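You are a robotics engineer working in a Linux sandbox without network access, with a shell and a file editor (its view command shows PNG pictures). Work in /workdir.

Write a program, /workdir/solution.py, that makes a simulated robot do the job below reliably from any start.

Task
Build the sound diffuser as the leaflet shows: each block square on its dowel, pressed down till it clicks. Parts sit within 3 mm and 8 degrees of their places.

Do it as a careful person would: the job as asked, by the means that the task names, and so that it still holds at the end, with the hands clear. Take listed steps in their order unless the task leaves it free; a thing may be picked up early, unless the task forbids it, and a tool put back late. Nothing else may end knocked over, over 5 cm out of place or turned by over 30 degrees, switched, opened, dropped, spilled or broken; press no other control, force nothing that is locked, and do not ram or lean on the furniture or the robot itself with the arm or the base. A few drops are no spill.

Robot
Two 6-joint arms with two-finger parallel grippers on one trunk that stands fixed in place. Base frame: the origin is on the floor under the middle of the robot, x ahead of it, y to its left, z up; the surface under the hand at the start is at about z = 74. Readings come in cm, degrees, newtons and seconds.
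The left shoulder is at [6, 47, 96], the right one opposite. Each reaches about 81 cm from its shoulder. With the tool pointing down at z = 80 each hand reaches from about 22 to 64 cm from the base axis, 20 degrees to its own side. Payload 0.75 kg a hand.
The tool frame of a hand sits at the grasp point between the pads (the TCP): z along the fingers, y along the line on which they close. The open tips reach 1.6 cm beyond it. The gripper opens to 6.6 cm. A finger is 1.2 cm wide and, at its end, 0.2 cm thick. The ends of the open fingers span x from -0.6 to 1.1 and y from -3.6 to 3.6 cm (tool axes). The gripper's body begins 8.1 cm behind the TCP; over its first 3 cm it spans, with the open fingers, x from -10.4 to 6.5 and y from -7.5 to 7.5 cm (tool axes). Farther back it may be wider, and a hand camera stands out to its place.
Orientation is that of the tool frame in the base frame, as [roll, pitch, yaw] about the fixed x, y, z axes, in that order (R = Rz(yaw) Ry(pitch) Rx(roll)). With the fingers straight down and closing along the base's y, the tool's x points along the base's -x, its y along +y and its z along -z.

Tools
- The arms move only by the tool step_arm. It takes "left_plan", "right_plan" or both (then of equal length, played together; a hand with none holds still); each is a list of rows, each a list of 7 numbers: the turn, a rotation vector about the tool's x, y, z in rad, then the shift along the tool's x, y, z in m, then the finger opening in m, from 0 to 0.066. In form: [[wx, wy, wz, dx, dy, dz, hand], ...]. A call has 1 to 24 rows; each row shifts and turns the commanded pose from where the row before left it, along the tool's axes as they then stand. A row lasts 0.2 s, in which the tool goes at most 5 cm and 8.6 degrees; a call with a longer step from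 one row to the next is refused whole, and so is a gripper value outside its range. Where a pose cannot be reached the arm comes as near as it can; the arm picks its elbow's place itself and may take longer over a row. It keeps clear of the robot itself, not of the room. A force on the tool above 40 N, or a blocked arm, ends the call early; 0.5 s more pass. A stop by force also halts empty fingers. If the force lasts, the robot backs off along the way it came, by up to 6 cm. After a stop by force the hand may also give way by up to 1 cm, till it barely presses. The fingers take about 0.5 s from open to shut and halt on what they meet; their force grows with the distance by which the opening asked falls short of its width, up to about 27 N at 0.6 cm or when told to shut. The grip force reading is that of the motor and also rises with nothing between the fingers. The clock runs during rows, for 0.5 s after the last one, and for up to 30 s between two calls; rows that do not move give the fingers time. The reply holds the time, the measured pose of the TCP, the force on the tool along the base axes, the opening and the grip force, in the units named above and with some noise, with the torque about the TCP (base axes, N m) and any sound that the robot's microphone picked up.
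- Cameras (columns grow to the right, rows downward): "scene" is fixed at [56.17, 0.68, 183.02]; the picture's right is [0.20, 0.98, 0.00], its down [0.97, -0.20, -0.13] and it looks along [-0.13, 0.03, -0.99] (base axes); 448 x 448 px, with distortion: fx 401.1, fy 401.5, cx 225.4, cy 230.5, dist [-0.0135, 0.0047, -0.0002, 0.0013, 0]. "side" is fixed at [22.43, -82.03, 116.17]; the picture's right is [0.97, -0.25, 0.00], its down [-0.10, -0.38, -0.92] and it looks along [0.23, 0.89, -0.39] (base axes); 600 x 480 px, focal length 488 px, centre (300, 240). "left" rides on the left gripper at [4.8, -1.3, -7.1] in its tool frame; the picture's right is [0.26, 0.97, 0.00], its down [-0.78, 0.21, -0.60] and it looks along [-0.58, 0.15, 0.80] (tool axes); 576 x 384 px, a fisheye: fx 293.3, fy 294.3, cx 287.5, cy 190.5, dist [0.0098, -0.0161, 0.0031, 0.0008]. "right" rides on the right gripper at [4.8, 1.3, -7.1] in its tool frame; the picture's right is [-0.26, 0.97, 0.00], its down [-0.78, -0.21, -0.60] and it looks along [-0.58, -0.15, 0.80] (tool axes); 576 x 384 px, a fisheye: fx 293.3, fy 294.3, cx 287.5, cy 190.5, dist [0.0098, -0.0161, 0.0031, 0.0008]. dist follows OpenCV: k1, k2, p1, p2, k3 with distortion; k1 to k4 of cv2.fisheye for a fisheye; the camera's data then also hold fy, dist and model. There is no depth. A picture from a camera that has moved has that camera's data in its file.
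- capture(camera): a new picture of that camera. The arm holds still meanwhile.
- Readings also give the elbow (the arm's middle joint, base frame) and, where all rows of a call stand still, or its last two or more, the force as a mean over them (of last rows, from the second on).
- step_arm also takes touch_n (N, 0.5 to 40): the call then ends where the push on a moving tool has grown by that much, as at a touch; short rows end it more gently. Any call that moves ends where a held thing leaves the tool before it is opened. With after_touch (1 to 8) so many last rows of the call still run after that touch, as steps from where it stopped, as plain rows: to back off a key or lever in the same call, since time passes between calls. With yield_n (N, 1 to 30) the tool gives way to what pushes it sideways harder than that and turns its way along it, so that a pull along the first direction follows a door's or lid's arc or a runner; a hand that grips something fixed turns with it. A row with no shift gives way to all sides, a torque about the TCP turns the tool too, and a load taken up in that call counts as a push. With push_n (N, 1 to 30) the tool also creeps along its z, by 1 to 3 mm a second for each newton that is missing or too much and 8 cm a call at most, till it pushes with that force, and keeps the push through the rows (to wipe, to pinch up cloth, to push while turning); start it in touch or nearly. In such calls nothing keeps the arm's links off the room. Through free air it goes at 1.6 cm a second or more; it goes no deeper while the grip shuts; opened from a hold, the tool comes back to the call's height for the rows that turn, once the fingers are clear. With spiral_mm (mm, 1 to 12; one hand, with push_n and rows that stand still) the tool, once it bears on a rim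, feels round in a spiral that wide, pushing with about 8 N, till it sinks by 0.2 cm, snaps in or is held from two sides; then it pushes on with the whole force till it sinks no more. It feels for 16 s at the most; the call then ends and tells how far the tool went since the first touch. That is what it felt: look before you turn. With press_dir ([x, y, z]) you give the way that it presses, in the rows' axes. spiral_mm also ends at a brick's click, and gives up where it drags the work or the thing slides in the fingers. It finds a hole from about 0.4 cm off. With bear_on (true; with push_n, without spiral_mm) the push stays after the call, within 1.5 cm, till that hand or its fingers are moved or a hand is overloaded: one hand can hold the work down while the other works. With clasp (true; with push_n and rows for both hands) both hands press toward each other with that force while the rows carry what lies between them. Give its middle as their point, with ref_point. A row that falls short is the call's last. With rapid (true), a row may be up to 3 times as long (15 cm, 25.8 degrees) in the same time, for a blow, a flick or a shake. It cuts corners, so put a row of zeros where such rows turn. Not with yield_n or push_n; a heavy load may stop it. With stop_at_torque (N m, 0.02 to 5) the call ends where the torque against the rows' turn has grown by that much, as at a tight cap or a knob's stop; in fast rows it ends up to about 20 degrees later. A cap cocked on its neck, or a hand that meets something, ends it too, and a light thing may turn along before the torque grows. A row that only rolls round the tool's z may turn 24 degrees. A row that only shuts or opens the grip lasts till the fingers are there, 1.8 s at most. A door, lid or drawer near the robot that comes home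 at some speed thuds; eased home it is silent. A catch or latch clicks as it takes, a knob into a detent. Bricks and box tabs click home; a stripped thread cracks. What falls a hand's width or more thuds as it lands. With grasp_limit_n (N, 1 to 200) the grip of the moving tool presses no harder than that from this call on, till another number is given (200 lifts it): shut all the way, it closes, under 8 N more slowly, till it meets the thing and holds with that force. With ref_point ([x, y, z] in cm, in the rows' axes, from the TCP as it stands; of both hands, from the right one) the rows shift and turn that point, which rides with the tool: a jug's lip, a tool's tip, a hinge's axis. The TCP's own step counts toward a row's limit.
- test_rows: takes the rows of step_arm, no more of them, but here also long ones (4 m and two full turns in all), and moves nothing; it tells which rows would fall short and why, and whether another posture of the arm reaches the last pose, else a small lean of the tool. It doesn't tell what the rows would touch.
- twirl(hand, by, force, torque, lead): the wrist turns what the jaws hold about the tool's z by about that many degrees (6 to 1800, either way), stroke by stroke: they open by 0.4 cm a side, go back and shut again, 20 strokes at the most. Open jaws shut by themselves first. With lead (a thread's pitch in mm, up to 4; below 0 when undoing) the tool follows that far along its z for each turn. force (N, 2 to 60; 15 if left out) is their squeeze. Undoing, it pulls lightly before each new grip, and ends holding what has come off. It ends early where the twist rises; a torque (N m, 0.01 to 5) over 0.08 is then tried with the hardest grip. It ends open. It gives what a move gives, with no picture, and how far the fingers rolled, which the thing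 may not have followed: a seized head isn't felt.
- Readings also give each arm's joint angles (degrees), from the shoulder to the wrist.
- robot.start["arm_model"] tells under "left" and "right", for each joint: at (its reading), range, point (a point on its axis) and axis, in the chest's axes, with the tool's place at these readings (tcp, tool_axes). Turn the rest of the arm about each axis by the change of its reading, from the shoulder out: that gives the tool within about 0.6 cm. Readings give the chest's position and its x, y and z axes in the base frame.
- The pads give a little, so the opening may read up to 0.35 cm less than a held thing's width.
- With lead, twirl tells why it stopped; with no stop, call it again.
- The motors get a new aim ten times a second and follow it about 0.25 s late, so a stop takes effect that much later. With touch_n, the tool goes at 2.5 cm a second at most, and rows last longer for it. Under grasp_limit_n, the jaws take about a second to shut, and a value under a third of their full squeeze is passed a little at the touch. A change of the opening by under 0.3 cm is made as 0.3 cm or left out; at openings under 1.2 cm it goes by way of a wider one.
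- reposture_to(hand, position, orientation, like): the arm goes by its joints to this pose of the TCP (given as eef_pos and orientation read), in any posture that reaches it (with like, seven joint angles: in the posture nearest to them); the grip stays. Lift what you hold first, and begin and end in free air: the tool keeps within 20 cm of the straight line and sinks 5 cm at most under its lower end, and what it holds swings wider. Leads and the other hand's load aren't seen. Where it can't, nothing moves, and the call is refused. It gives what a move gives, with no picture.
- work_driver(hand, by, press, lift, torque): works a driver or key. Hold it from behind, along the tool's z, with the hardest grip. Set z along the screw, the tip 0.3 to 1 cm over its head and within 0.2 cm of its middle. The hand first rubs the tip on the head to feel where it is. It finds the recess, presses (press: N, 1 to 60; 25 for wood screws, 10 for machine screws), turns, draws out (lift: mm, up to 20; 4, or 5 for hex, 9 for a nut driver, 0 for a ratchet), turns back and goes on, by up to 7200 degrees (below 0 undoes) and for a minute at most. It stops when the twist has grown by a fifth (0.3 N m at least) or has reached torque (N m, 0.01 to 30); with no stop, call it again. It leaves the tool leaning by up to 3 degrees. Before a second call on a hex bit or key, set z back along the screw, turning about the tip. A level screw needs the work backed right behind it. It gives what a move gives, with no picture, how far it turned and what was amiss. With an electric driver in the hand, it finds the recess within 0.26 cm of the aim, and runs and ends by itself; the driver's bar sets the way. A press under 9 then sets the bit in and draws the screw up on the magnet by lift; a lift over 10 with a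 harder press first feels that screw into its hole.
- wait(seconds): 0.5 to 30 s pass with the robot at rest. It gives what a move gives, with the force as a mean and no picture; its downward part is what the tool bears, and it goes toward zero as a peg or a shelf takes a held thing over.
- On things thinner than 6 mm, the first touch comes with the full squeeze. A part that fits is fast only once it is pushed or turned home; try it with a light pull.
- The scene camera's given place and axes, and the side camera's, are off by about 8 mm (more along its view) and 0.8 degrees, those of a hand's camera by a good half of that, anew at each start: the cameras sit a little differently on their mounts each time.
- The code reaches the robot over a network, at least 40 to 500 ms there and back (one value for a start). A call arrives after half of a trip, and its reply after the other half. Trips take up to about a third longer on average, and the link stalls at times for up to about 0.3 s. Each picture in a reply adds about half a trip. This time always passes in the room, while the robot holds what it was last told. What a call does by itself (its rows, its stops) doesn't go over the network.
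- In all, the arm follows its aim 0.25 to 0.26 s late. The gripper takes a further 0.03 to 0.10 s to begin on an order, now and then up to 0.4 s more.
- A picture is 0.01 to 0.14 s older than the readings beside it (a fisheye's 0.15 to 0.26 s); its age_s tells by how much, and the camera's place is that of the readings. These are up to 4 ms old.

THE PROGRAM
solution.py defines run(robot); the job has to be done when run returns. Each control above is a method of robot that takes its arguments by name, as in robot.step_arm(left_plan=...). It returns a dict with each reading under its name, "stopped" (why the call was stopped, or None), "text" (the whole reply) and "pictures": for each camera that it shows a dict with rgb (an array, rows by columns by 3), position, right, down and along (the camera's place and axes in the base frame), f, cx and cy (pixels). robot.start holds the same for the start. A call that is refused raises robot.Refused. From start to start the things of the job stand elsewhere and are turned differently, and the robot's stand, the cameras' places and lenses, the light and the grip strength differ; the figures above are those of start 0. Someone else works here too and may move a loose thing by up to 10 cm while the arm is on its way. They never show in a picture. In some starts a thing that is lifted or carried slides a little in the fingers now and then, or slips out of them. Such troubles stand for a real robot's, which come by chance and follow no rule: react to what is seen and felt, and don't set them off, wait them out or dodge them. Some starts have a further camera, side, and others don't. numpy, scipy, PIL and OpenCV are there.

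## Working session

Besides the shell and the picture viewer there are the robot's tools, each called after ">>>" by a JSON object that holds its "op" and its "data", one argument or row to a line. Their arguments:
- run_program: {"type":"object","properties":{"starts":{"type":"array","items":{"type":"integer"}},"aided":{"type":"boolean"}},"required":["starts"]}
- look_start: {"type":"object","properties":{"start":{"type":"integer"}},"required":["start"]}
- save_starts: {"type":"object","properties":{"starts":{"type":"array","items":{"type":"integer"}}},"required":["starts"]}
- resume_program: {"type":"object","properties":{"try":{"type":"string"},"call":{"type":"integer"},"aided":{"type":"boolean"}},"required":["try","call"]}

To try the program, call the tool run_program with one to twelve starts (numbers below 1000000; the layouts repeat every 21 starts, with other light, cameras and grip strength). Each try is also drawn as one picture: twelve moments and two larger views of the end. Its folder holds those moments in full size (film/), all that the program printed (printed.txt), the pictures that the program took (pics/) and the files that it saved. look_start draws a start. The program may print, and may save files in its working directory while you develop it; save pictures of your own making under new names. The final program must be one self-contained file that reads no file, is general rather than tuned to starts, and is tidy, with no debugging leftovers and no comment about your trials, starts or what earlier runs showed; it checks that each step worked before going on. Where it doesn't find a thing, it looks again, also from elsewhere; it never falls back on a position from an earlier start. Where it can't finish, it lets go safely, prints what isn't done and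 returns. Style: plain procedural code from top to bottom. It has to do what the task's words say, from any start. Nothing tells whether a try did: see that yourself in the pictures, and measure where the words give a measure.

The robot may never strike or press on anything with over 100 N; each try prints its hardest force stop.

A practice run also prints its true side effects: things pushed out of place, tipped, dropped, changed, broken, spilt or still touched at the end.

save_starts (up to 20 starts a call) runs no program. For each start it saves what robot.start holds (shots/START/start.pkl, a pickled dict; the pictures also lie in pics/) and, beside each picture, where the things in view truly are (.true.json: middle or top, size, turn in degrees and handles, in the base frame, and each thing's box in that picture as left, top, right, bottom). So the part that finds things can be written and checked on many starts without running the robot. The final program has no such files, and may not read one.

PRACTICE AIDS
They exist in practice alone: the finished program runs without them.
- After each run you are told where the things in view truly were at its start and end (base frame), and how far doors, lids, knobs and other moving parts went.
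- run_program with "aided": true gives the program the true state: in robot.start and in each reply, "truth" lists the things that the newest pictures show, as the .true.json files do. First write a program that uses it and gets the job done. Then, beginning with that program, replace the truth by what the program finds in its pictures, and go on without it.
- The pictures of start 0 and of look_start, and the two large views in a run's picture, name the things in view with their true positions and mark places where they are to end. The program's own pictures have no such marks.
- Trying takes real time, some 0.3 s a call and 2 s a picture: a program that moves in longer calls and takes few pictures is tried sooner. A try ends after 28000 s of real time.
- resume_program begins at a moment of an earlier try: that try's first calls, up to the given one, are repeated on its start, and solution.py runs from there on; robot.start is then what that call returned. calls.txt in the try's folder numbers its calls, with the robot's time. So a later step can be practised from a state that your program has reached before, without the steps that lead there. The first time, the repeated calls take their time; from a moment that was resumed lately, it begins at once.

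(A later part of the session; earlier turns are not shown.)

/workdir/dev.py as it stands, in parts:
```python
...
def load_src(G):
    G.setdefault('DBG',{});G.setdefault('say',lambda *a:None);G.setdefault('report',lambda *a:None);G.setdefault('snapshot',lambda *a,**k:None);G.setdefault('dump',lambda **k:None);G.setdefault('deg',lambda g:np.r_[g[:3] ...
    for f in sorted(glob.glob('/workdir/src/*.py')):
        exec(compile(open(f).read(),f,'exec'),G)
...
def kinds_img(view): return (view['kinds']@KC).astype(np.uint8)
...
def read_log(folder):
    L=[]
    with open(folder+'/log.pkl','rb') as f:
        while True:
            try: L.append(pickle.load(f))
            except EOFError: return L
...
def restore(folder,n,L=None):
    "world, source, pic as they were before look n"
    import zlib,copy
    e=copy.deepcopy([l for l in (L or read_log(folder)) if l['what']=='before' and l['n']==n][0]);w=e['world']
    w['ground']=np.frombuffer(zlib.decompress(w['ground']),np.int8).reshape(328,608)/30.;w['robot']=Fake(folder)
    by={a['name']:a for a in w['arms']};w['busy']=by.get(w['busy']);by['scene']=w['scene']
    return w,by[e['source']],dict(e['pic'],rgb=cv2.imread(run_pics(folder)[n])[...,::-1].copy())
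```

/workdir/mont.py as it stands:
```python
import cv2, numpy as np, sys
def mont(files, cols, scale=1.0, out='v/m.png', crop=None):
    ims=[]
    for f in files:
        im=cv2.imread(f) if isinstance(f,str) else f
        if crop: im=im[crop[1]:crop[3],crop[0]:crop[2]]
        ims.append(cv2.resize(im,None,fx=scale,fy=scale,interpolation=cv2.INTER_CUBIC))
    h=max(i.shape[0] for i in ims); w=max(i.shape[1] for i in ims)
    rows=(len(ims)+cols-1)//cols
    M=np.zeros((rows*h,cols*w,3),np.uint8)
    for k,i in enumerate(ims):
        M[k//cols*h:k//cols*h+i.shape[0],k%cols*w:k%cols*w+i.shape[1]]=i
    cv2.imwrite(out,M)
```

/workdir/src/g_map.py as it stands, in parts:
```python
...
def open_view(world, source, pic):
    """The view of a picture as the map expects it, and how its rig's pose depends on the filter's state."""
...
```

>>> {"op": "run_program", "data": {
  "starts": [100,101,102,103,104,105,106,107,108,109],
  "aided": true
}}

```text
start 100: the program ran to its end; ended at 988 s after 790 calls; force stops 0; side effects: diffuser block14 is still touched; picture: runs/013_start100/film.png
truly, at the start (base frame, cm): diffuser board middle [44.5, 2.0, 74.6], turned -90.0 degrees; cream diffuser block middle [31.9, 18.9, 75.2], turned 77.0 degrees; cream diffuser block middle [28.1, 2.5, 75.2], turned -83.0 degrees; cream diffuser block middle [39.8, -28.0, 75.2], turned -148.0 degrees; cream diffuser block middle [37.0, -12.6, 75.2], turned 176.0 degrees; orange diffuser block middle [54.8, 18.7, 76.0], turned -135.0 degrees; orange diffuser block middle [28.7, 31.5, 76.0], turned 83.0 degrees; orange diffuser block middle [40.3, 34.2, 76.0], turned -70.0 degrees; orange diffuser block middle [39.9, -20.0, 76.0], turned 169.0 degrees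; teal diffuser block middle [52.2, -12.0, 76.0], turned 156.0 degrees; teal diffuser block middle [28.8, -30.4, 76.0], turned 75.0 degrees; teal diffuser block middle [63.2, 30.2, 76.0], turned 162.0 degrees; teal diffuser block middle [30.3, -18.1, 76.0], turned -95.0 degrees; brown diffuser block middle [42.9, 24.9, 76.0], turned -169.0 degrees; brown diffuser block middle [50.8, 35.2, 76.0], turned 58.0 degrees; brown diffuser block middle [53.8, -23.1, 76.0], turned -170.0 degrees
truly, at the end (base frame, cm): diffuser board middle [44.9, 1.7, 74.6], turned -89.0 degrees; cream diffuser block middle [50.0, 3.9, 76.5], turned 91.0 degrees; cream diffuser block middle [37.3, 7.9, 76.5], turned 1.0 degrees; cream diffuser block middle [37.4, -0.5, 76.5], turned 91.0 degrees; cream diffuser block middle [41.7, -4.6, 76.5], turned 1.0 degrees; orange diffuser block middle [41.6, 3.8, 77.7], turned 91.0 degrees; orange diffuser block middle [50.1, -4.5, 77.7], turned 91.0 degrees; orange diffuser block middle [45.7, 8.0, 77.7], turned 90.0 degrees; orange diffuser block middle [37.5, -4.7, 77.7], turned -89.0 degrees; teal diffuser block middle [37.4, 3.7, 79.0], turned -179.0 degrees; teal diffuser block middle [41.6, -0.4, 79.0], turned -88.0 degrees; teal diffuser block middle [45.9, -4.6, 79.0], turned 91.0 degrees; teal diffuser block middle [49.9, 8.1, 79.0], turned 1.0 degrees; brown diffuser block middle [50.0, -0.3, 80.2], turned 91.0 degrees; brown diffuser block middle [45.8, 3.8, 80.2], turned 91.0 degrees; brown diffuser block middle [27.0, -51.0, 102.4], turned 3.0 degrees
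not done: the brown block in row 3, column 1
home 14 setbacks 20 clock 979.8 looks 226

start 101: the program ran to its end; ended at 1198 s after 699 calls; force stops 0; side effects: none; picture: runs/013_start101/film.png
truly, at the start (base frame, cm): diffuser board middle [49.5, 2.0, 74.6], turned -90.0 degrees; cream diffuser block middle [57.2, 29.4, 75.2], turned 57.0 degrees; cream diffuser block middle [31.8, 6.0, 75.2], turned -175.0 degrees; cream diffuser block middle [32.9, -13.7, 75.2], turned 174.0 degrees; cream diffuser block middle [31.7, -2.2, 75.2], turned -59.0 degrees; orange diffuser block middle [51.1, 20.8, 76.0], turned -79.0 degrees; orange diffuser block middle [34.0, 15.2, 76.0], turned -80.0 degrees; orange diffuser block middle [42.8, 16.8, 76.0], turned -100.0 degrees; orange diffuser block middle [31.8, -22.6, 76.0], turned 135.0 degrees; teal diffuser block middle [47.5, 29.2, 76.0], turned -13.0 degrees; teal diffuser block middle [49.1, -13.8, 76.0], turned 46.0 degrees; teal diffuser block middle [59.8, 37.7, 76.0], turned -4.0 degrees; teal diffuser block middle [54.3, -23.4, 76.0], turned -80.0 degrees; brown diffuser block middle [42.1, 39.8, 76.0], turned -143.0 degrees; brown diffuser block middle [66.6, 29.4, 76.0], turned 73.0 degrees; brown diffuser block middle [43.7, -27.9, 76.0], turned -176.0 degrees
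truly, at the end (base frame, cm): diffuser board middle [49.0, 2.6, 74.6], turned -89.0 degrees; cream diffuser block middle [41.3, 8.8, 76.5], turned -89.0 degrees; cream diffuser block middle [45.8, -3.7, 76.5], turned 91.0 degrees; cream diffuser block middle [54.0, 4.8, 76.5], turned -89.0 degrees; cream diffuser block middle [41.5, 0.4, 76.5], turned 91.0 degrees; orange diffuser block middle [41.6, -3.8, 77.7], turned -178.0 degrees; orange diffuser block middle [54.2, -3.6, 77.7], turned -179.0 degrees; orange diffuser block middle [49.7, 8.9, 77.7], turned -179.0 degrees; orange diffuser block middle [45.6, 4.6, 77.7], turned -178.0 degrees; teal diffuser block middle [53.9, 9.0, 79.0], turned 91.0 degrees; teal diffuser block middle [41.4, 4.6, 79.0], turned -177.0 degrees; teal diffuser block middle [45.7, 0.4, 79.0], turned 91.0 degrees; teal diffuser block middle [50.0, -3.7, 79.0], turned -179.0 degrees; brown diffuser block middle [54.1, 0.6, 80.2], turned 90.0 degrees; brown diffuser block middle [45.5, 8.8, 80.2], turned 90.0 degrees; brown diffuser block middle [49.8, 4.7, 80.2], turned -180.0 degrees
home 15 setbacks 2 clock 1196.9 looks 192

start 102: the program ran to its end; ended at 1171 s after 771 calls; force stops 0; side effects: none; picture: runs/013_start102/film.png
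truly, at the start (base frame, cm): diffuser board middle [49.5, 12.0, 74.6], turned -90.0 degrees; cream diffuser block middle [57.0, 36.3, 75.2], turned 99.0 degrees; cream diffuser block middle [46.6, -12.3, 75.2], turned 45.0 degrees; cream diffuser block middle [56.2, -17.2, 75.2], turned 171.0 degrees; cream diffuser block middle [51.7, -2.9, 75.2], turned -137.0 degrees; orange diffuser block middle [45.3, 35.6, 76.0], turned 85.0 degrees; orange diffuser block middle [31.3, 3.6, 76.0], turned 80.0 degrees; orange diffuser block middle [32.3, 37.7, 76.0], turned -165.0 degrees; orange diffuser block middle [58.4, -6.9, 76.0], turned -95.0 degrees; teal diffuser block middle [67.1, 37.8, 76.0], turned -58.0 degrees; teal diffuser block middle [32.1, 17.4, 76.0], turned -6.0 degrees; teal diffuser block middle [37.2, 29.5, 76.0], turned -150.0 degrees; teal diffuser block middle [31.7, -7.1, 76.0], turned -48.0 degrees; brown diffuser block middle [55.1, 26.8, 76.0], turned 148.0 degrees; brown diffuser block middle [55.8, 47.9, 76.0], turned 168.0 degrees; brown diffuser block middle [41.6, -1.2, 76.0], turned 162.0 degrees
truly, at the end (base frame, cm): diffuser board middle [49.8, 11.9, 74.6], turned -89.0 degrees; cream diffuser block middle [54.9, 14.1, 76.5], turned -179.0 degrees; cream diffuser block middle [42.4, 9.6, 76.5], turned -89.0 degrees; cream diffuser block middle [46.6, 5.5, 76.5], turned -89.0 degrees; cream diffuser block middle [42.2, 18.0, 76.5], turned 1.0 degrees; orange diffuser block middle [55.0, 5.7, 77.7], turned 90.0 degrees; orange diffuser block middle [50.6, 18.2, 77.7], turned 92.0 degrees; orange diffuser block middle [46.5, 13.9, 77.7], turned -180.0 degrees; orange diffuser block middle [42.4, 5.4, 77.7], turned -89.0 degrees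; teal diffuser block middle [42.3, 13.8, 79.0], turned 180.0 degrees; teal diffuser block middle [46.6, 9.7, 79.0], turned -178.0 degrees; teal diffuser block middle [50.8, 5.6, 79.0], turned -180.0 degrees; teal diffuser block middle [54.8, 18.3, 79.0], turned 1.0 degrees; brown diffuser block middle [50.7, 14.0, 80.2], turned 91.0 degrees; brown diffuser block middle [55.0, 9.9, 80.2], turned 90.0 degrees; brown diffuser block middle [46.4, 18.1, 80.2], turned -179.0 degrees
home 15 setbacks 2 clock 1170.3 looks 214

start 103: the program ran to its end; ended at 1044 s after 774 calls; force stops 0; side effects: none; picture: runs/013_start103/film.png
truly, at the start (base frame, cm): diffuser board middle [49.5, 12.0, 74.6], turned -90.0 degrees; cream diffuser block middle [50.3, 26.6, 75.2], turned 104.0 degrees; cream diffuser block middle [45.0, -13.1, 75.2], turned 161.0 degrees; cream diffuser block middle [31.0, -12.4, 75.2], turned -56.0 degrees; cream diffuser block middle [32.6, 7.9, 75.2], turned -166.0 degrees; orange diffuser block middle [59.0, 36.8, 76.0], turned 162.0 degrees; orange diffuser block middle [71.3, 41.9, 76.0], turned 93.0 degrees; orange diffuser block middle [58.8, 26.4, 76.0], turned -67.0 degrees; orange diffuser block middle [58.8, -7.2, 76.0], turned -121.0 degrees; teal diffuser block middle [29.7, 45.2, 76.0], turned -2.0 degrees; teal diffuser block middle [44.0, -3.1, 76.0], turned 163.0 degrees; teal diffuser block middle [39.8, 45.8, 76.0], turned 77.0 degrees; teal diffuser block middle [36.4, -19.8, 76.0], turned 82.0 degrees; brown diffuser block middle [50.0, 47.2, 76.0], turned -35.0 degrees; brown diffuser block middle [36.3, 30.2, 76.0], turned 102.0 degrees; brown diffuser block middle [34.1, -2.8, 76.0], turned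 87.0 degrees
truly, at the end (base frame, cm): diffuser board middle [49.5, 11.9, 74.6], turned -93.0 degrees; cream diffuser block middle [45.9, 5.8, 76.5], turned 88.0 degrees; cream diffuser block middle [42.3, 18.6, 76.5], turned -2.0 degrees; cream diffuser block middle [41.9, 10.2, 76.5], turned -3.0 degrees; cream diffuser block middle [54.7, 13.8, 76.5], turned -93.0 degrees; orange diffuser block middle [41.8, 6.0, 77.7], turned 88.0 degrees; orange diffuser block middle [46.3, 14.2, 77.7], turned 178.0 degrees; orange diffuser block middle [50.7, 18.2, 77.7], turned 177.0 degrees; orange diffuser block middle [54.3, 5.4, 77.7], turned 87.0 degrees; teal diffuser block middle [54.9, 18.0, 79.0], turned 88.0 degrees; teal diffuser block middle [50.1, 5.6, 79.0], turned 177.0 degrees; teal diffuser block middle [46.1, 10.0, 79.0], turned 178.0 degrees; teal diffuser block middle [42.1, 14.4, 79.0], turned -2.0 degrees; brown diffuser block middle [50.5, 14.0, 80.2], turned 88.0 degrees; brown diffuser block middle [54.5, 9.6, 80.2], turned 178.0 degrees; brown diffuser block middle [46.5, 18.4, 80.2], turned 88.0 degrees
home 15 setbacks 1 clock 1044.2 looks 216

start 104: the program ran to its end; ended at 1095 s after 821 calls; force stops 0; side effects: none; picture: runs/013_start104/film.png
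truly, at the start (base frame, cm): diffuser board middle [49.5, -3.0, 74.6], turned -90.0 degrees; cream diffuser block middle [33.1, 15.8, 75.2], turned 98.0 degrees; cream diffuser block middle [31.8, 8.6, 75.2], turned -67.0 degrees; cream diffuser block middle [31.4, -8.8, 75.2], turned 133.0 degrees; cream diffuser block middle [51.0, -29.3, 75.2], turned -28.0 degrees; orange diffuser block middle [30.2, 28.7, 76.0], turned 102.0 degrees; orange diffuser block middle [40.5, 12.4, 76.0], turned -121.0 degrees; orange diffuser block middle [65.0, 22.5, 76.0], turned 66.0 degrees; orange diffuser block middle [58.7, -18.4, 76.0], turned 49.0 degrees; teal diffuser block middle [41.6, 34.6, 76.0], turned -110.0 degrees; teal diffuser block middle [69.5, -31.4, 76.0], turned 93.0 degrees; teal diffuser block middle [57.4, 34.5, 76.0], turned 159.0 degrees; teal diffuser block middle [42.4, -20.7, 76.0], turned 164.0 degrees; brown diffuser block middle [54.3, 18.7, 76.0], turned -129.0 degrees; brown diffuser block middle [42.7, 22.2, 76.0], turned -134.0 degrees; brown diffuser block middle [33.2, -29.9, 76.0], turned -170.0 degrees
truly, at the end (base frame, cm): diffuser board middle [49.4, -5.4, 74.6], turned -92.0 degrees; cream diffuser block middle [42.2, 1.2, 76.5], turned 88.0 degrees; cream diffuser block middle [54.6, -3.5, 76.5], turned 177.0 degrees; cream diffuser block middle [45.9, -11.6, 76.5], turned 87.0 degrees; cream diffuser block middle [41.9, -7.2, 76.5], turned -92.0 degrees; orange diffuser block middle [54.3, -11.9, 77.7], turned -92.0 degrees; orange diffuser block middle [50.6, 0.9, 77.7], turned 178.0 degrees; orange diffuser block middle [41.7, -11.4, 77.7], turned 177.0 degrees; orange diffuser block middle [46.2, -3.2, 77.7], turned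 178.0 degrees; teal diffuser block middle [54.8, 0.7, 79.0], turned 177.0 degrees; teal diffuser block middle [50.1, -11.7, 79.0], turned -91.0 degrees; teal diffuser block middle [46.1, -7.4, 79.0], turned -93.0 degrees; teal diffuser block middle [42.0, -3.0, 79.0], turned 178.0 degrees; brown diffuser block middle [46.4, 1.0, 80.2], turned 178.0 degrees; brown diffuser block middle [50.4, -3.3, 80.2], turned 87.0 degrees; brown diffuser block middle [54.4, -7.7, 80.2], turned -91.0 degrees
home 15 setbacks 3 clock 1094.8 looks 223

start 105: the program ran to its end; ended at 1328 s after 933 calls; force stops 0; side effects: none; picture: runs/013_start105/film.png
truly, at the start (base frame, cm): diffuser board middle [42.7, 4.4, 74.6], turned 87.0 degrees; cream diffuser block middle [35.7, 18.4, 75.2], turned -78.0 degrees; cream diffuser block middle [33.8, -11.7, 75.2], turned -101.0 degrees; cream diffuser block middle [34.9, -29.9, 75.2], turned 162.0 degrees; cream diffuser block middle [47.6, -28.6, 75.2], turned 134.0 degrees; orange diffuser block middle [34.1, 26.0, 76.0], turned -125.0 degrees; orange diffuser block middle [56.0, 21.7, 76.0], turned 171.0 degrees; orange diffuser block middle [44.7, 22.9, 76.0], turned -23.0 degrees; orange diffuser block middle [44.7, -11.0, 76.0], turned 59.0 degrees; teal diffuser block middle [56.9, 33.9, 76.0], turned -8.0 degrees; teal diffuser block middle [33.4, -20.4, 76.0], turned -67.0 degrees; teal diffuser block middle [61.1, 10.5, 76.0], turned 64.0 degrees; teal diffuser block middle [71.2, -25.0, 76.0], turned -13.0 degrees; brown diffuser block middle [58.9, -7.9, 76.0], turned 55.0 degrees; brown diffuser block middle [34.3, 36.1, 76.0], turned 130.0 degrees; brown diffuser block middle [48.9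, -19.6, 76.0], turned 24.0 degrees
truly, at the end (base frame, cm): diffuser board middle [42.1, 4.4, 74.6], turned 87.0 degrees; cream diffuser block middle [49.7, 6.1, 76.5], turned 87.0 degrees; cream diffuser block middle [36.9, 2.6, 76.5], turned -93.0 degrees; cream diffuser block middle [49.3, -2.3, 76.5], turned 87.0 degrees; cream diffuser block middle [45.7, 10.5, 76.5], turned 86.0 degrees; orange diffuser block middle [45.3, 2.1, 77.7], turned 86.0 degrees; orange diffuser block middle [40.9, -1.8, 77.7], turned 177.0 degrees; orange diffuser block middle [49.9, 10.3, 77.7], turned 87.0 degrees; orange diffuser block middle [37.3, 11.0, 77.7], turned 86.0 degrees; teal diffuser block middle [45.5, 6.3, 79.0], turned 87.0 degrees; teal diffuser block middle [49.5, 1.9, 79.0], turned -93.0 degrees; teal diffuser block middle [41.5, 10.7, 79.0], turned 177.0 degrees; teal diffuser block middle [36.7, -1.6, 79.0], turned 177.0 degrees; brown diffuser block middle [37.1, 6.8, 80.2], turned 177.0 degrees; brown diffuser block middle [41.1, 2.3, 80.2], turned -93.0 degrees; brown diffuser block middle [45.1, -2.1, 80.2], turned -93.0 degrees
home 15 setbacks 5 clock 1328.2 looks 256

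start 106: the program ran to its end; ended at 1262 s after 792 calls; force stops 0; side effects: none; picture: runs/013_start106/film.png
truly, at the start (base frame, cm): diffuser board middle [39.4, -4.1, 74.6], turned -92.0 degrees; cream diffuser block middle [41.0, 14.7, 75.2], turned 27.0 degrees; cream diffuser block middle [48.6, -20.5, 75.2], turned -81.0 degrees; cream diffuser block middle [42.0, -27.2, 75.2], turned 39.0 degrees; cream diffuser block middle [31.9, -20.8, 75.2], turned -13.0 degrees; orange diffuser block middle [57.1, 9.2, 76.0], turned -73.0 degrees; orange diffuser block middle [32.7, 23.0, 76.0], turned -100.0 degrees; orange diffuser block middle [48.6, 14.9, 76.0], turned 129.0 degrees; orange diffuser block middle [61.4, -20.7, 76.0], turned 66.0 degrees; teal diffuser block middle [31.9, 15.8, 76.0], turned 14.0 degrees; teal diffuser block middle [53.0, -28.1, 76.0], turned -6.0 degrees; teal diffuser block middle [59.8, 19.8, 76.0], turned 19.0 degrees; teal diffuser block middle [57.6, -1.6, 76.0], turned 50.0 degrees; brown diffuser block middle [58.4, 32.4, 76.0], turned 103.0 degrees; brown diffuser block middle [42.6, 25.5, 76.0], turned -4.0 degrees; brown diffuser block middle [72.9, -30.3, 76.0], turned 12.0 degrees
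truly, at the end (base frame, cm): diffuser board middle [39.3, -5.2, 74.6], turned -92.0 degrees; cream diffuser block middle [32.0, 1.3, 76.5], turned -3.0 degrees; cream diffuser block middle [35.7, -11.4, 76.5], turned -92.0 degrees; cream diffuser block middle [31.7, -7.1, 76.5], turned 88.0 degrees; cream diffuser block middle [44.5, -3.3, 76.5], turned 88.0 degrees; orange diffuser block middle [31.6, -11.3, 77.7], turned 88.0 degrees; orange diffuser block middle [36.1, -3.0, 77.7], turned 178.0 degrees; orange diffuser block middle [40.4, 1.0, 77.7], turned 87.0 degrees; orange diffuser block middle [44.1, -11.7, 77.7], turned -92.0 degrees; teal diffuser block middle [44.6, 0.9, 79.0], turned 88.0 degrees; teal diffuser block middle [31.9, -2.9, 79.0], turned 178.0 degrees; teal diffuser block middle [39.9, -11.6, 79.0], turned -92.0 degrees; teal diffuser block middle [35.9, -7.2, 79.0], turned -91.0 degrees; brown diffuser block middle [40.3, -3.2, 80.2], turned 87.0 degrees; brown diffuser block middle [44.3, -7.5, 80.2], turned -1.0 degrees; brown diffuser block middle [36.2, 1.2, 80.2], turned 178.0 degrees
home 15 setbacks 2 clock 1261.1 looks 221

start 107: the program ran to its end; ended at 1180 s after 759 calls; force stops 0; side effects: none; picture: runs/013_start107/film.png
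truly, at the start (base frame, cm): diffuser board middle [49.5, 7.0, 74.6], turned -90.0 degrees; cream diffuser block middle [31.3, 5.2, 75.2], turned -10.0 degrees; cream diffuser block middle [30.7, -14.0, 75.2], turned 176.0 degrees; cream diffuser block middle [50.6, -7.3, 75.2], turned 155.0 degrees; cream diffuser block middle [33.7, -2.5, 75.2], turned -3.0 degrees; orange diffuser block middle [37.1, 35.8, 76.0], turned 161.0 degrees; orange diffuser block middle [33.5, 17.8, 76.0], turned 105.0 degrees; orange diffuser block middle [55.9, 41.8, 76.0], turned -21.0 degrees; orange diffuser block middle [58.7, -13.7, 76.0], turned -21.0 degrees; teal diffuser block middle [59.9, 22.7, 76.0], turned 73.0 degrees; teal diffuser block middle [39.4, -19.6, 76.0], turned 18.0 degrees; teal diffuser block middle [44.7, 41.4, 76.0], turned 83.0 degrees; teal diffuser block middle [40.1, -11.3, 76.0], turned -155.0 degrees; brown diffuser block middle [48.1, 25.0, 76.0], turned -39.0 degrees; brown diffuser block middle [62.8, 34.4, 76.0], turned 172.0 degrees; brown diffuser block middle [59.2, -25.7, 76.0], turned 106.0 degrees
truly, at the end (base frame, cm): diffuser board middle [49.6, 7.6, 74.6], turned -92.0 degrees; cream diffuser block middle [54.8, 9.5, 76.5], turned -2.0 degrees; cream diffuser block middle [42.4, 14.2, 76.5], turned 178.0 degrees; cream diffuser block middle [42.0, 5.8, 76.5], turned 178.0 degrees; cream diffuser block middle [46.0, 1.5, 76.5], turned -2.0 degrees; orange diffuser block middle [50.8, 13.9, 77.7], turned 88.0 degrees; orange diffuser block middle [54.4, 1.1, 77.7], turned 178.0 degrees; orange diffuser block middle [41.8, 1.7, 77.7], turned -92.0 degrees; orange diffuser block middle [46.4, 9.9, 77.7], turned 178.0 degrees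; teal diffuser block middle [42.2, 10.0, 79.0], turned 178.0 degrees; teal diffuser block middle [55.0, 13.7, 79.0], turned -92.0 degrees; teal diffuser block middle [50.2, 1.3, 79.0], turned 177.0 degrees; teal diffuser block middle [46.2, 5.7, 79.0], turned -93.0 degrees; brown diffuser block middle [50.6, 9.7, 80.2], turned 178.0 degrees; brown diffuser block middle [54.6, 5.3, 80.2], turned 87.0 degrees; brown diffuser block middle [46.6, 14.1, 80.2], turned 87.0 degrees
home 15 setbacks 2 clock 1179.5 looks 212

start 108: the program ran to its end; ended at 1084 s after 761 calls; force stops 0; side effects: none; picture: runs/013_start108/film.png
truly, at the start (base frame, cm): diffuser board middle [40.4, -2.8, 74.6], turned 100.0 degrees; cream diffuser block middle [33.5, 16.1, 75.2], turned 12.0 degrees; cream diffuser block middle [59.1, 2.7, 75.2], turned 149.0 degrees; cream diffuser block middle [67.4, -30.8, 75.2], turned 98.0 degrees; cream diffuser block middle [59.1, -25.6, 75.2], turned -171.0 degrees; orange diffuser block middle [40.9, 30.3, 76.0], turned -31.0 degrees; orange diffuser block middle [40.8, 13.1, 76.0], turned 122.0 degrees; orange diffuser block middle [59.9, 14.0, 76.0], turned -57.0 degrees; orange diffuser block middle [45.6, -27.8, 76.0], turned 165.0 degrees; teal diffuser block middle [53.7, 35.0, 76.0], turned -4.0 degrees; teal diffuser block middle [59.2, -8.5, 76.0], turned 178.0 degrees; teal diffuser block middle [52.7, 18.1, 76.0], turned -151.0 degrees; teal diffuser block middle [58.9, -16.9, 76.0], turned 158.0 degrees; brown diffuser block middle [70.3, 27.2, 76.0], turned 69.0 degrees; brown diffuser block middle [43.1, 22.0, 76.0], turned 12.0 degrees; brown diffuser block middle [40.1, -21.4, 76.0], turned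 156.0 degrees
truly, at the end (base frame, cm): diffuser board middle [41.0, -2.0, 74.6], turned 99.0 degrees; cream diffuser block middle [48.1, 1.3, 76.5], turned -81.0 degrees; cream diffuser block middle [36.3, -4.9, 76.5], turned 100.0 degrees; cream diffuser block middle [43.2, 4.7, 76.5], turned 99.0 degrees; cream diffuser block middle [49.4, -7.0, 76.5], turned -81.0 degrees; orange diffuser block middle [47.4, 5.4, 77.7], turned 100.0 degrees; orange diffuser block middle [34.9, 3.3, 77.7], turned -170.0 degrees; orange diffuser block middle [41.1, -8.4, 77.7], turned -171.0 degrees; orange diffuser block middle [44.6, -3.6, 77.7], turned -171.0 degrees; teal diffuser block middle [39.1, 4.0, 79.0], turned -171.0 degrees; teal diffuser block middle [37.0, -9.1, 79.0], turned -170.0 degrees; teal diffuser block middle [43.9, 0.6, 79.0], turned 99.0 degrees; teal diffuser block middle [48.7, -2.9, 79.0], turned -170.0 degrees; brown diffuser block middle [35.6, -0.8, 80.2], turned 100.0 degrees; brown diffuser block middle [40.5, -4.2, 80.2], turned 99.0 degrees; brown diffuser block middle [45.3, -7.7, 80.2], turned -80.0 degrees
home 15 setbacks 9 clock 1084.0 looks 222

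start 109: the program ran to its end; ended at 1188 s after 612 calls; force stops 0; side effects: none; picture: runs/013_start109/film.png
truly, at the start (base frame, cm): diffuser board middle [49.5, 7.0, 74.6], turned -90.0 degrees; cream diffuser block middle [48.7, 33.1, 75.2], turned 120.0 degrees; cream diffuser block middle [57.0, -10.9, 75.2], turned -152.0 degrees; cream diffuser block middle [32.5, 6.8, 75.2], turned 57.0 degrees; cream diffuser block middle [43.8, -8.6, 75.2], turned -127.0 degrees; orange diffuser block middle [39.7, 30.9, 76.0], turned 151.0 degrees; orange diffuser block middle [32.0, 14.7, 76.0], turned -124.0 degrees; orange diffuser block middle [31.5, 39.4, 76.0], turned 30.0 degrees; orange diffuser block middle [32.4, -4.9, 76.0], turned -18.0 degrees; teal diffuser block middle [48.0, 21.7, 77.7], turned -95.0 degrees; teal diffuser block middle [47.0, -19.9, 76.0], turned -150.0 degrees; teal diffuser block middle [39.5, 22.8, 76.0], turned 155.0 degrees; teal diffuser block middle [35.0, -14.7, 76.0], turned 19.0 degrees; brown diffuser block middle [58.5, 28.1, 76.0], turned 156.0 degrees; brown diffuser block middle [60.5, 40.3, 76.0], turned -124.0 degrees; brown diffuser block middle [58.5, -18.3, 76.0], turned 2.0 degrees
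truly, at the end (base frame, cm): diffuser board middle [49.7, 7.1, 74.6], turned -90.0 degrees; cream diffuser block middle [54.8, 9.2, 76.5], turned 0.0 degrees; cream diffuser block middle [42.2, 13.4, 76.5], turned 90.0 degrees; cream diffuser block middle [46.4, 0.8, 76.5], turned 0.0 degrees; cream diffuser block middle [42.2, 5.0, 76.5], turned -90.0 degrees; orange diffuser block middle [39.7, 30.9, 76.0], turned 151.0 degrees; orange diffuser block middle [32.0, 14.7, 76.0], turned -124.0 degrees; orange diffuser block middle [54.8, 0.8, 77.7], turned -180.0 degrees; orange diffuser block middle [42.2, 0.8, 77.7], turned -90.0 degrees; teal diffuser block middle [56.3, 22.0, 77.7], turned -96.0 degrees; teal diffuser block middle [47.0, -19.9, 76.0], turned -150.0 degrees; teal diffuser block middle [39.5, 22.8, 76.0], turned 155.0 degrees; teal diffuser block middle [35.0, -14.6, 76.0], turned 19.0 degrees; brown diffuser block middle [58.5, 28.1, 76.0], turned 156.0 degrees; brown diffuser block middle [60.5, 40.3, 76.0], turned -124.0 degrees; brown diffuser block middle [58.5, -18.3, 76.0], turned 2.0 degrees
not done: the teal block in row 1, column 1
not done: the brown block in row 1, column 3
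not done: the orange block in row 2, column 1
not done: the brown block in row 2, column 2
not done: the teal block in row 2, column 4
not done: the brown block in row 3, column 1
not done: the orange block in row 3, column 2
not done: the teal block in row 3, column 3
not done: the teal block in row 4, column 2
home 6 setbacks 39 clock 1188.2 looks 224
```

```bash
cd /workdir; python3 ev.py runs/013_*; cp -r src src_v1
```

```text
013_start100 | home 14 setbacks 20 clock 979.8 looks 226 | true 14 worst [0.7 0.5 1. ] board moved [ 4.  -3.2  1. ] | slips 0 hauls 0 seeks 1 noclick 1
       {'the block does not go onto its dowel': 2, 'the board has moved': 1, 'no brown block can be taken': 17}
013_start101 | home 15 setbacks 2 clock 1196.9 looks 192 | true 15 worst [1.  0.5 2. ] board moved [-5.   5.8  1. ] | slips 1 hauls 1 seeks 2 noclick 2
       {'the block does not go onto its dowel': 1, 'the right arm was stopped': 1}
013_start102 | home 15 setbacks 2 clock 1170.3 looks 214 | true 15 worst [0.9 0.5 1. ] board moved [ 3.  -1.2  1. ] | slips 0 hauls 0 seeks 0 noclick 2
       {'the block does not go onto its dowel': 2}
013_start103 | home 15 setbacks 1 clock 1044.2 looks 216 | true 15 worst [1.2 0.5 1. ] board moved [ 0.  -0.4 -3. ] | slips 1 hauls 1 seeks 4 noclick 1
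       {'the left arm was stopped': 1}
013_start104 | home 15 setbacks 3 clock 1094.8 looks 223 | true 15 worst [0.9 0.5 1. ] board moved [ -1.  -23.6  -2. ] | slips 0 hauls 2 seeks 1 noclick 0
       {'the block does not go onto its dowel': 2, 'the board has moved': 1}
013_start105 | home 15 setbacks 5 clock 1328.2 looks 256 | true 15 worst [0.6 0.5 1. ] board moved [-6.  0.  0.] | slips 2 hauls 1 seeks 1 noclick 0
       {'the block does not go onto its dowel': 3, 'the right arm was stopped': 2}
013_start106 | home 15 setbacks 2 clock 1261.1 looks 221 | true 15 worst [1.1 0.5 1. ] board moved [ -1. -11.   0.] | slips 1 hauls 0 seeks 1 noclick 1
       {'the block does not go onto its dowel': 1, 'the left arm was stopped': 1}
013_start107 | home 15 setbacks 2 clock 1179.5 looks 212 | true 15 worst [1.6 0.5 1. ] board moved [ 1.   6.4 -2. ] | slips 0 hauls 0 seeks 0 noclick 0
       {'the block does not go onto its dowel': 2}
013_start108 | home 15 setbacks 9 clock 1084.0 looks 222 | true 15 worst [1.5 0.5 1. ] board moved [ 6.   7.8 -1. ] | slips 2 hauls 1 seeks 2 noclick 1
       {'the fingers met something': 6, 'the board has moved': 1, 'the right arm was stopped': 2}
013_start109 | home 6 setbacks 39 clock 1188.2 looks 224 | true 6 worst [0.  0.5 0. ] board moved [2. 1. 0.] | slips 0 hauls 0 seeks 24 noclick 0
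       {'the orange block is not as it was': 39}
```

```bash
cd /workdir; F=runs/013_start109; n=$(grep -n "SETBACK" $F/out.txt | head -1 | cut -d: -f1); sed -n "$((n-8)),$((n+32))p" $F/out.txt | cut -c1-220 | sed 's/np.float64//g'; echo ======; F=runs/013_start100; n=$(grep -n "SETBACK" $F/out.txt | sed -n 2p | cut -d: -f1); sed -n "$((n-45)),$((n+22))p" $F/out.txt | grep -v "held 0.0\|hold change" | cut -c1-220
```

```text
        try orange []
        try orange []
      [58] left known 14 right 3 vague [10] wrong [] sup 78/105
  FETCH (0, 3) orange [31.94 15.08 76.  ] [-0.56 -0.83 -0.  ] cost 4.0 left grip [-0.32  0.    1.11] [ 0.71  0.   -0.71] [-0.71  0.   -0.71] clock 283.3
      travel left [31.32 14.16 81.2 ] k 2 len 56 risk 7.2 fault 0.00 goal [ 68.59  41.8   86.88 -33.5   81.2  -42.68]
      WRONG [('orange', None, ([31.94, 15.08, 76.  ]), ([73., 73.]), 732.0, 545.0)]
        try orange []
      [59] left known 13 right 5 vague [] wrong [] sup 313/338
SETBACK the orange block is not as it was 293.3
        try orange [(0.41, 111, ([39.7, 31.2, 76.5])), (1.0, 124, ([39.65, 31.42, 76.  ]))]
        try orange [(0.0, 57, ([31.34, 39.98, 76.5 ])), (0.0, 60, ([31.18, 40.13, 76.  ]))]
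      [60] scene known 14 right 14 vague [] wrong [] sup 342/362
  SEEK ['orange', 'orange']
      travel left [ 26.  50. 105.] k 2 len 57 risk 0.1 fault 0.00 goal [ -8.87 -29.82 120.56   2.36  88.86 -11.41]
        try orange [(0.63, 136, ([31.02, 39.66, 76.5 ])), (0.85, 138, ([31.29, 40.  , 76.  ]))]
        try orange [(0.77, 120, ([31.65, 14.76, 76.5 ])), (1.0, 126, ([31.99, 15.08, 76.  ]))]
      [61] scene known 16 right 16 vague [] wrong [] sup 419/449
  holes [(([31.3 , 39.99, 76.  ]), 0.0), (([39.65, 31.42, 76.  ]), 0.0), (([31.99, 15.09, 76.  ]), 0.0)]
      travel left [38.89 38.9  82.76] k 2 len 40 risk 0.0 fault 0.00 goal [ 15.2   12.72 122.53  -0.83  43.3  -96.62]
      WRONG [('orange', None, ([31.99, 15.09, 76.  ]), ([53., 40.]), 155.0, 74.0)]
        try orange [(0.0, 87, ([31.95, 15.  , 76.  ]))]
      [62] left known 15 right 8 vague [0, 14] wrong [] sup 377/424
  holes [(([39.65, 31.37, 76.  ]), 0.151597291022197)]
      travel left [30.14 33.64 82.71] k 2 len 19 risk 0.0 fault 0.00 goal [   3.09    7.56  144.12   62.2    43.01 -157.8 ]
        try orange [(0.0, 179, ([32.16, 15.33, 76.5 ])), (0.0, 220, ([31.91, 14.93, 76.  ]))]
      [63] left known 15 right 7 vague [7] wrong [] sup 327/394
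  FETCH (0, 3) orange [31.26 39.92 76.  ] [ 0.86  0.5  -0.  ] cost 2.2 left grip [-0.32  0.    2.26] [ 0.71  0.   -0.71] [-0.71  0.   -0.71] clock 310.8
      travel left [33.22 41.06 81.2 ] k 2 len 35 risk 0.0 fault 0.00 goal [ -1.85  31.16 110.09  22.35  79.65  14.59]
      WRONG [('orange', None, ([31.26, 39.92, 76.  ]), ([111., 110.]), 878.0, 373.0)]
        try orange [(0.0, 324, ([31.27, 39.92, 76.  ]))]
      [64] left known 14 right 1 vague [] wrong [] sup 28/29
SETBACK the orange block is not as it was 317.3
        try orange [(0.77, 120, ([31.65, 14.76, 76.5 ])), (1.0, 126, ([31.99, 15.08, 76.  ]))]
        try orange [(0.79, 72, ([30.87, 39.71, 76.5 ])), (0.69, 72, ([31.41, 39.82, 76.  ]))]
      [65] scene known 16 right 16 vague [] wrong [] sup 409/435
  holes [(([30.87, 39.68, 76.5 ]), 0.0), (([31.99, 15.08, 76.  ]), 0.0)]
      travel left [40.75 38.54 85.28] k 2 len 26 risk 0.2 fault 0.00 goal [  5.1    7.35 127.32  29.46  35.08 122.29]
      WRONG [('orange', None, ([30.87, 39.68, 76.5 ]), ([88., 23.]), 509.0, 67.0), ('orange', None, ([39.66, 31.37, 76.  ]), ([81., 71.]), 335.0, 390.0)]
        try orange [(0.33, 513, ([31.92, 39.94, 76.5 ])), (0.94, 556, ([31.24, 39.99, 76.  ]))]
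        try orange []
      [66] left known 15 right 5 vague [] wrong [] sup 222/227
======
    level 2.5 foot [ 1.13  0.02 19.33] [-3.9 -2.9  1. ]
      [125] right known 15 right 4 vague [] wrong [] sup 152/160
    line up [0.  0.  1.8] read [0.27 0.55 0.16] seen [ 0.51 -1.6  -1.07] turn [ 1.1 -0.  -0.1] [ 3.7  2.9 -2.9]
      [126] right known 15 right 4 vague [] wrong [] sup 152/158
    line up [0.  0.  1.8] read [0.53 0.06 0.22] seen [ 0.3  -1.36 -0.86] turn [ 0.4  0.2 -0.1] [ 4.1  2.9 -1.9]
      [127] right known 15 right 3 vague [] wrong [] sup 153/157
    line up [0.  0.  1.8] read [0.15 0.52 0.78] seen [ 0.45 -0.71 -0.09] turn [-0.1  0.3 -0.2] [-1.1  0.5  0.6]
    level 1.3 foot [ 1.17  1.45 12.83] [-4.7 -3.9  5.6]
      [128] right known 15 right 4 vague [] wrong [] sup 151/156
    line up [0.  0.  1.8] read [ 0.66 -0.33 -0.3 ] seen [-0.23 -1.55 -0.63] turn [ 0.2  0.2 -0. ] [ 1.6  1.1 -1.8]
      [129] right known 15 right 4 vague [] wrong [] sup 152/159
    line up [0.  0.  1.8] read [-0.38 -0.62  0.04] seen [ 0.17 -0.77 -0.26] turn [ 0.2 -0.2  0.1] [-3.1 -1.7  0.2]
    level 1.3 foot [ 0.98  2.36 12.87] [-1.2 -3.1  5.3]
      [130] right known 15 right 4 vague [] wrong [] sup 154/156
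    line up [ 0.05 -0.03  1.8 ] read [ 0.51 -0.61 -0.38] seen [-0.33 -1.33 -0.84] turn [ 0.5  0.2 -0.1] [-4.1 -3.5  0.8]
      [131] right known 15 right 3 vague [] wrong [] sup 155/160
    line up [ 0.05 -0.03  1.8 ] read [-0.46 -0.    0.02] seen [-0.47 -0.96 -0.83] turn [ 0.4 -0.2 -0.1] [ 2.9  2.1 -2. ]
    level 1.3 foot [ 1.32  1.78 13.04] [-6.2 -4.   6.9]
      [132] right known 15 right 4 vague [] wrong [] sup 152/160
    line up [ 0.11 -0.05  1.8 ] read [-0.51 -0.09 -0.77] seen [-0.69 -1.61 -1.64] turn [ 0.3 -0.2  0.2] [ 3.5  3.2 -3.1]
      [133] right known 15 right 3 vague [] wrong [] sup 150/158
    line up [ 0.11 -0.05  1.8 ] read [ 0.   -1.11 -2.81] seen [-0.55 -1.31 -0.52] turn [ 0.2 -0.1 -0.3] [-1.3 -0.4 -3.6]
      [134] right known 15 right 3 vague [] wrong [] sup 153/158
    line up [ 0.11 -0.05  1.8 ] read [-0.41  0.53 -0.38] seen [-0.66 -1.06 -1.26] turn [ 0.5 -0.   0.1] [-2.  -0.6 -0.2]
    level 1.3 foot [ 0.87  0.92 12.7 ] [-5.7 -3.3  6.5]
SETBACK the block does not go onto its dowel 636.4
    station 1 [ 36.   -18.    77.75] cost 5.6 seat [ inf 5.57  inf  inf]
      travel right [ 36.05 -18.05  83.4 ] k 2 len 26 risk 0.1 fault 0.00 goal [  21.67   37.74  100.27   54.98   77.66 -139.52]
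      [135] right known 15 right 8 vague [0, 13] wrong [] sup 221/263
    set down miss [ 0.7 -0.2 -1.8 -0.4 -0.2 -0.1] [-3.9 -1.5  5.5]
      [136] right known 16 right 9 vague [13] wrong [] sup 355/397
      [137] scene known 16 right 16 vague [] wrong [] sup 242/252
  FETCH (1, 3) teal [ 35.99 -18.1   77.75] [ 0. -0.  1.] cost 0.3 right grip [-0.18  0.    3.56] [-0.21  0.   -0.98] [ 0.98 -0.   -0.21] clock 647.4
      travel right [ 36.09 -18.25  84.7 ] k 2 len 48 risk 0.2 fault 0.00 goal [ 50.41  24.44  99.84 -16.34  61.43 109.78]
      [138] right known 16 right 2 vague [] wrong [] sup 185/189
    hover miss [ 0.2  2.2 -0.1  0.5 -0.3 -0.1] moved [ 0.2 -0.1  0.  -0.  -0.  -0.3] True
    grip miss [ 0.9  0.4 -0.6 -0.2 -0.1 -0.3] [0.  1.  1.6]
      [139] right known 15 right 1 vague [] wrong [] sup 47/54
    station 0 [46.4  -4.33 78.95] cost 0.0 seat [ inf  inf 0.02 0.02]
      travel right [46.37 -4.14 91.1 ] k 2 len 44 risk 0.5 fault 0.00 goal [ 44.94  47.    46.38   5.55  80.21 -48.67]
      [140] right known 15 right 9 vague [] wrong [] sup 234/247
```

```bash
cd /workdir; cat > t24.py <<'E'
# show overlay + kinds for looks: folder n n n ...
from dev import *
import sys
load_src(globals())
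F=sys.argv[1];L=read_log(F);ims=[]
for n in map(int,sys.argv[2:]):
    w,src,pic=restore(F,n,L);view,_=open_view(w,src,pic);print(n,src['name'],src['grey'])
    ims+= [cv2.resize(cv2.imread(F+'/k%03d.jpg'%n),pic['rgb'].shape[1::-1]),kinds_img(view)]
mont(ims,2,1.0,'v/a.png')
E
python3 t24.py runs/013_start109 59 64 63; F=runs/013_start100; n=$(grep -n "SETBACK no brown" $F/out.txt | sed -n 1p | cut -d: -f1); sed -n "$((n-32)),$((n+3))p" $F/out.txt | grep -v "held 0.0\|hold change" | cut -c1-220; tail -8 $F/out.txt | cut -c1-200
```

```text
59 left [ 5.11  0.13 -0.16]
64 left [ 5.11  0.13 -0.16]
63 left [ 5.26  0.13 -0.15]
        held None 143.0 93.0 2936.0 1.0
      [202] right known 15 right 6 vague [] wrong [] sup 146/157
    line up [-0.08  0.09  5.5 ] read [ 3.01  3.41 10.17] seen [  3.33 -19.69  19.45] turn [15.1 -0.4  0.2] [ 5.3 11.4 26.1]
        held 0.7 151.0 43.0 2173.0 416.0
        held 1.4 141.0 44.0 2146.0 176.0
        held None 134.0 57.0 2414.0 43.0
      [203] right known 15 right 3 vague [7, 10, 12, 15] wrong [] sup 110/182
    line up [-0.08  0.09  5.5 ] read [ 0.45  3.34 15.58] seen [-0.17  3.36 15.49] turn [-1.4  0.3 -0.4] [ 2.4  8.7 27.8]
        held 0.7 152.0 36.0 2170.0 437.0
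        held 1.4 140.0 47.0 2199.0 35.0
        held None 130.0 30.0 2434.0 40.0
      WRONG [('brown', (1, 1), ([46.41,  4.15, 80.2 ]), ([62., 56.]), 200.0, 69.0), ('teal', (3, 1), ([37.97,  4.04, 78.95]), ([36., 11.]), 570.0, 49.0)]
      [204] right known 15 right 2 vague [10, 15] wrong [6, 7] sup 113/174
    line up [-0.08  0.09  5.5 ] read [ 1.26  4.03 14.11] seen [ 1.93  2.29 13.51] turn [-1.1  0.4  0. ] [ 2.  11.  26.6]
        held 0.7 152.0 34.0 2220.0 421.0
        held 1.4 141.0 57.0 2156.0 44.0
        held None 129.0 30.0 2494.0 64.0
      WRONG [('brown', (1, 1), ([46.41,  4.16, 80.2 ]), ([62., 47.]), 172.0, 80.0), ('teal', (3, 1), ([37.96,  4.03, 78.95]), ([37., 11.]), 573.0, 49.0)]
      [205] right known 0 right 0 vague [] wrong [] 
SETBACK the board has moved 969.1
      [206] scene known 0 right 0 vague [] wrong [] 
  SEEK ['board', 'teal', 'cream', 'orange', 'orange', 'brown', 'teal', 'brown', 'orange', 'teal', 'cream', 'cream', 'teal', 'cream', 'orange']
      travel right [ 26. -50. 105.] k 2 len 90 risk 0.6 fault 0.00 goal [ -7.51 -29.63 119.91  -2.29  91.98  -9.5 ]
      [207] scene known 15 right 11 vague [10] wrong [] sup 144/167
      [208] scene known 15 right 11 vague [10] wrong [] sup 147/170
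SETBACK no brown block can be taken 979.8
      [209] scene known 15 right 11 vague [10] wrong [] sup 148/170
SETBACK no brown block can be taken 979.8
      [210] scene known 15 right 12 vague [] wrong [] sup 151/171
SETBACK no brown block can be taken 979.8
      [222] scene known 15 right 12 vague [] wrong [] sup 151/168
SETBACK no brown block can be taken 979.8
      [223] scene known 15 right 12 vague [] wrong [] sup 150/168
SETBACK no brown block can be taken 979.8
      [224] scene known 15 right 12 vague [] wrong [] sup 149/168
SETBACK no brown block can be taken 979.8
      [225] scene known 15 right 12 vague [] wrong [] sup 151/168
```

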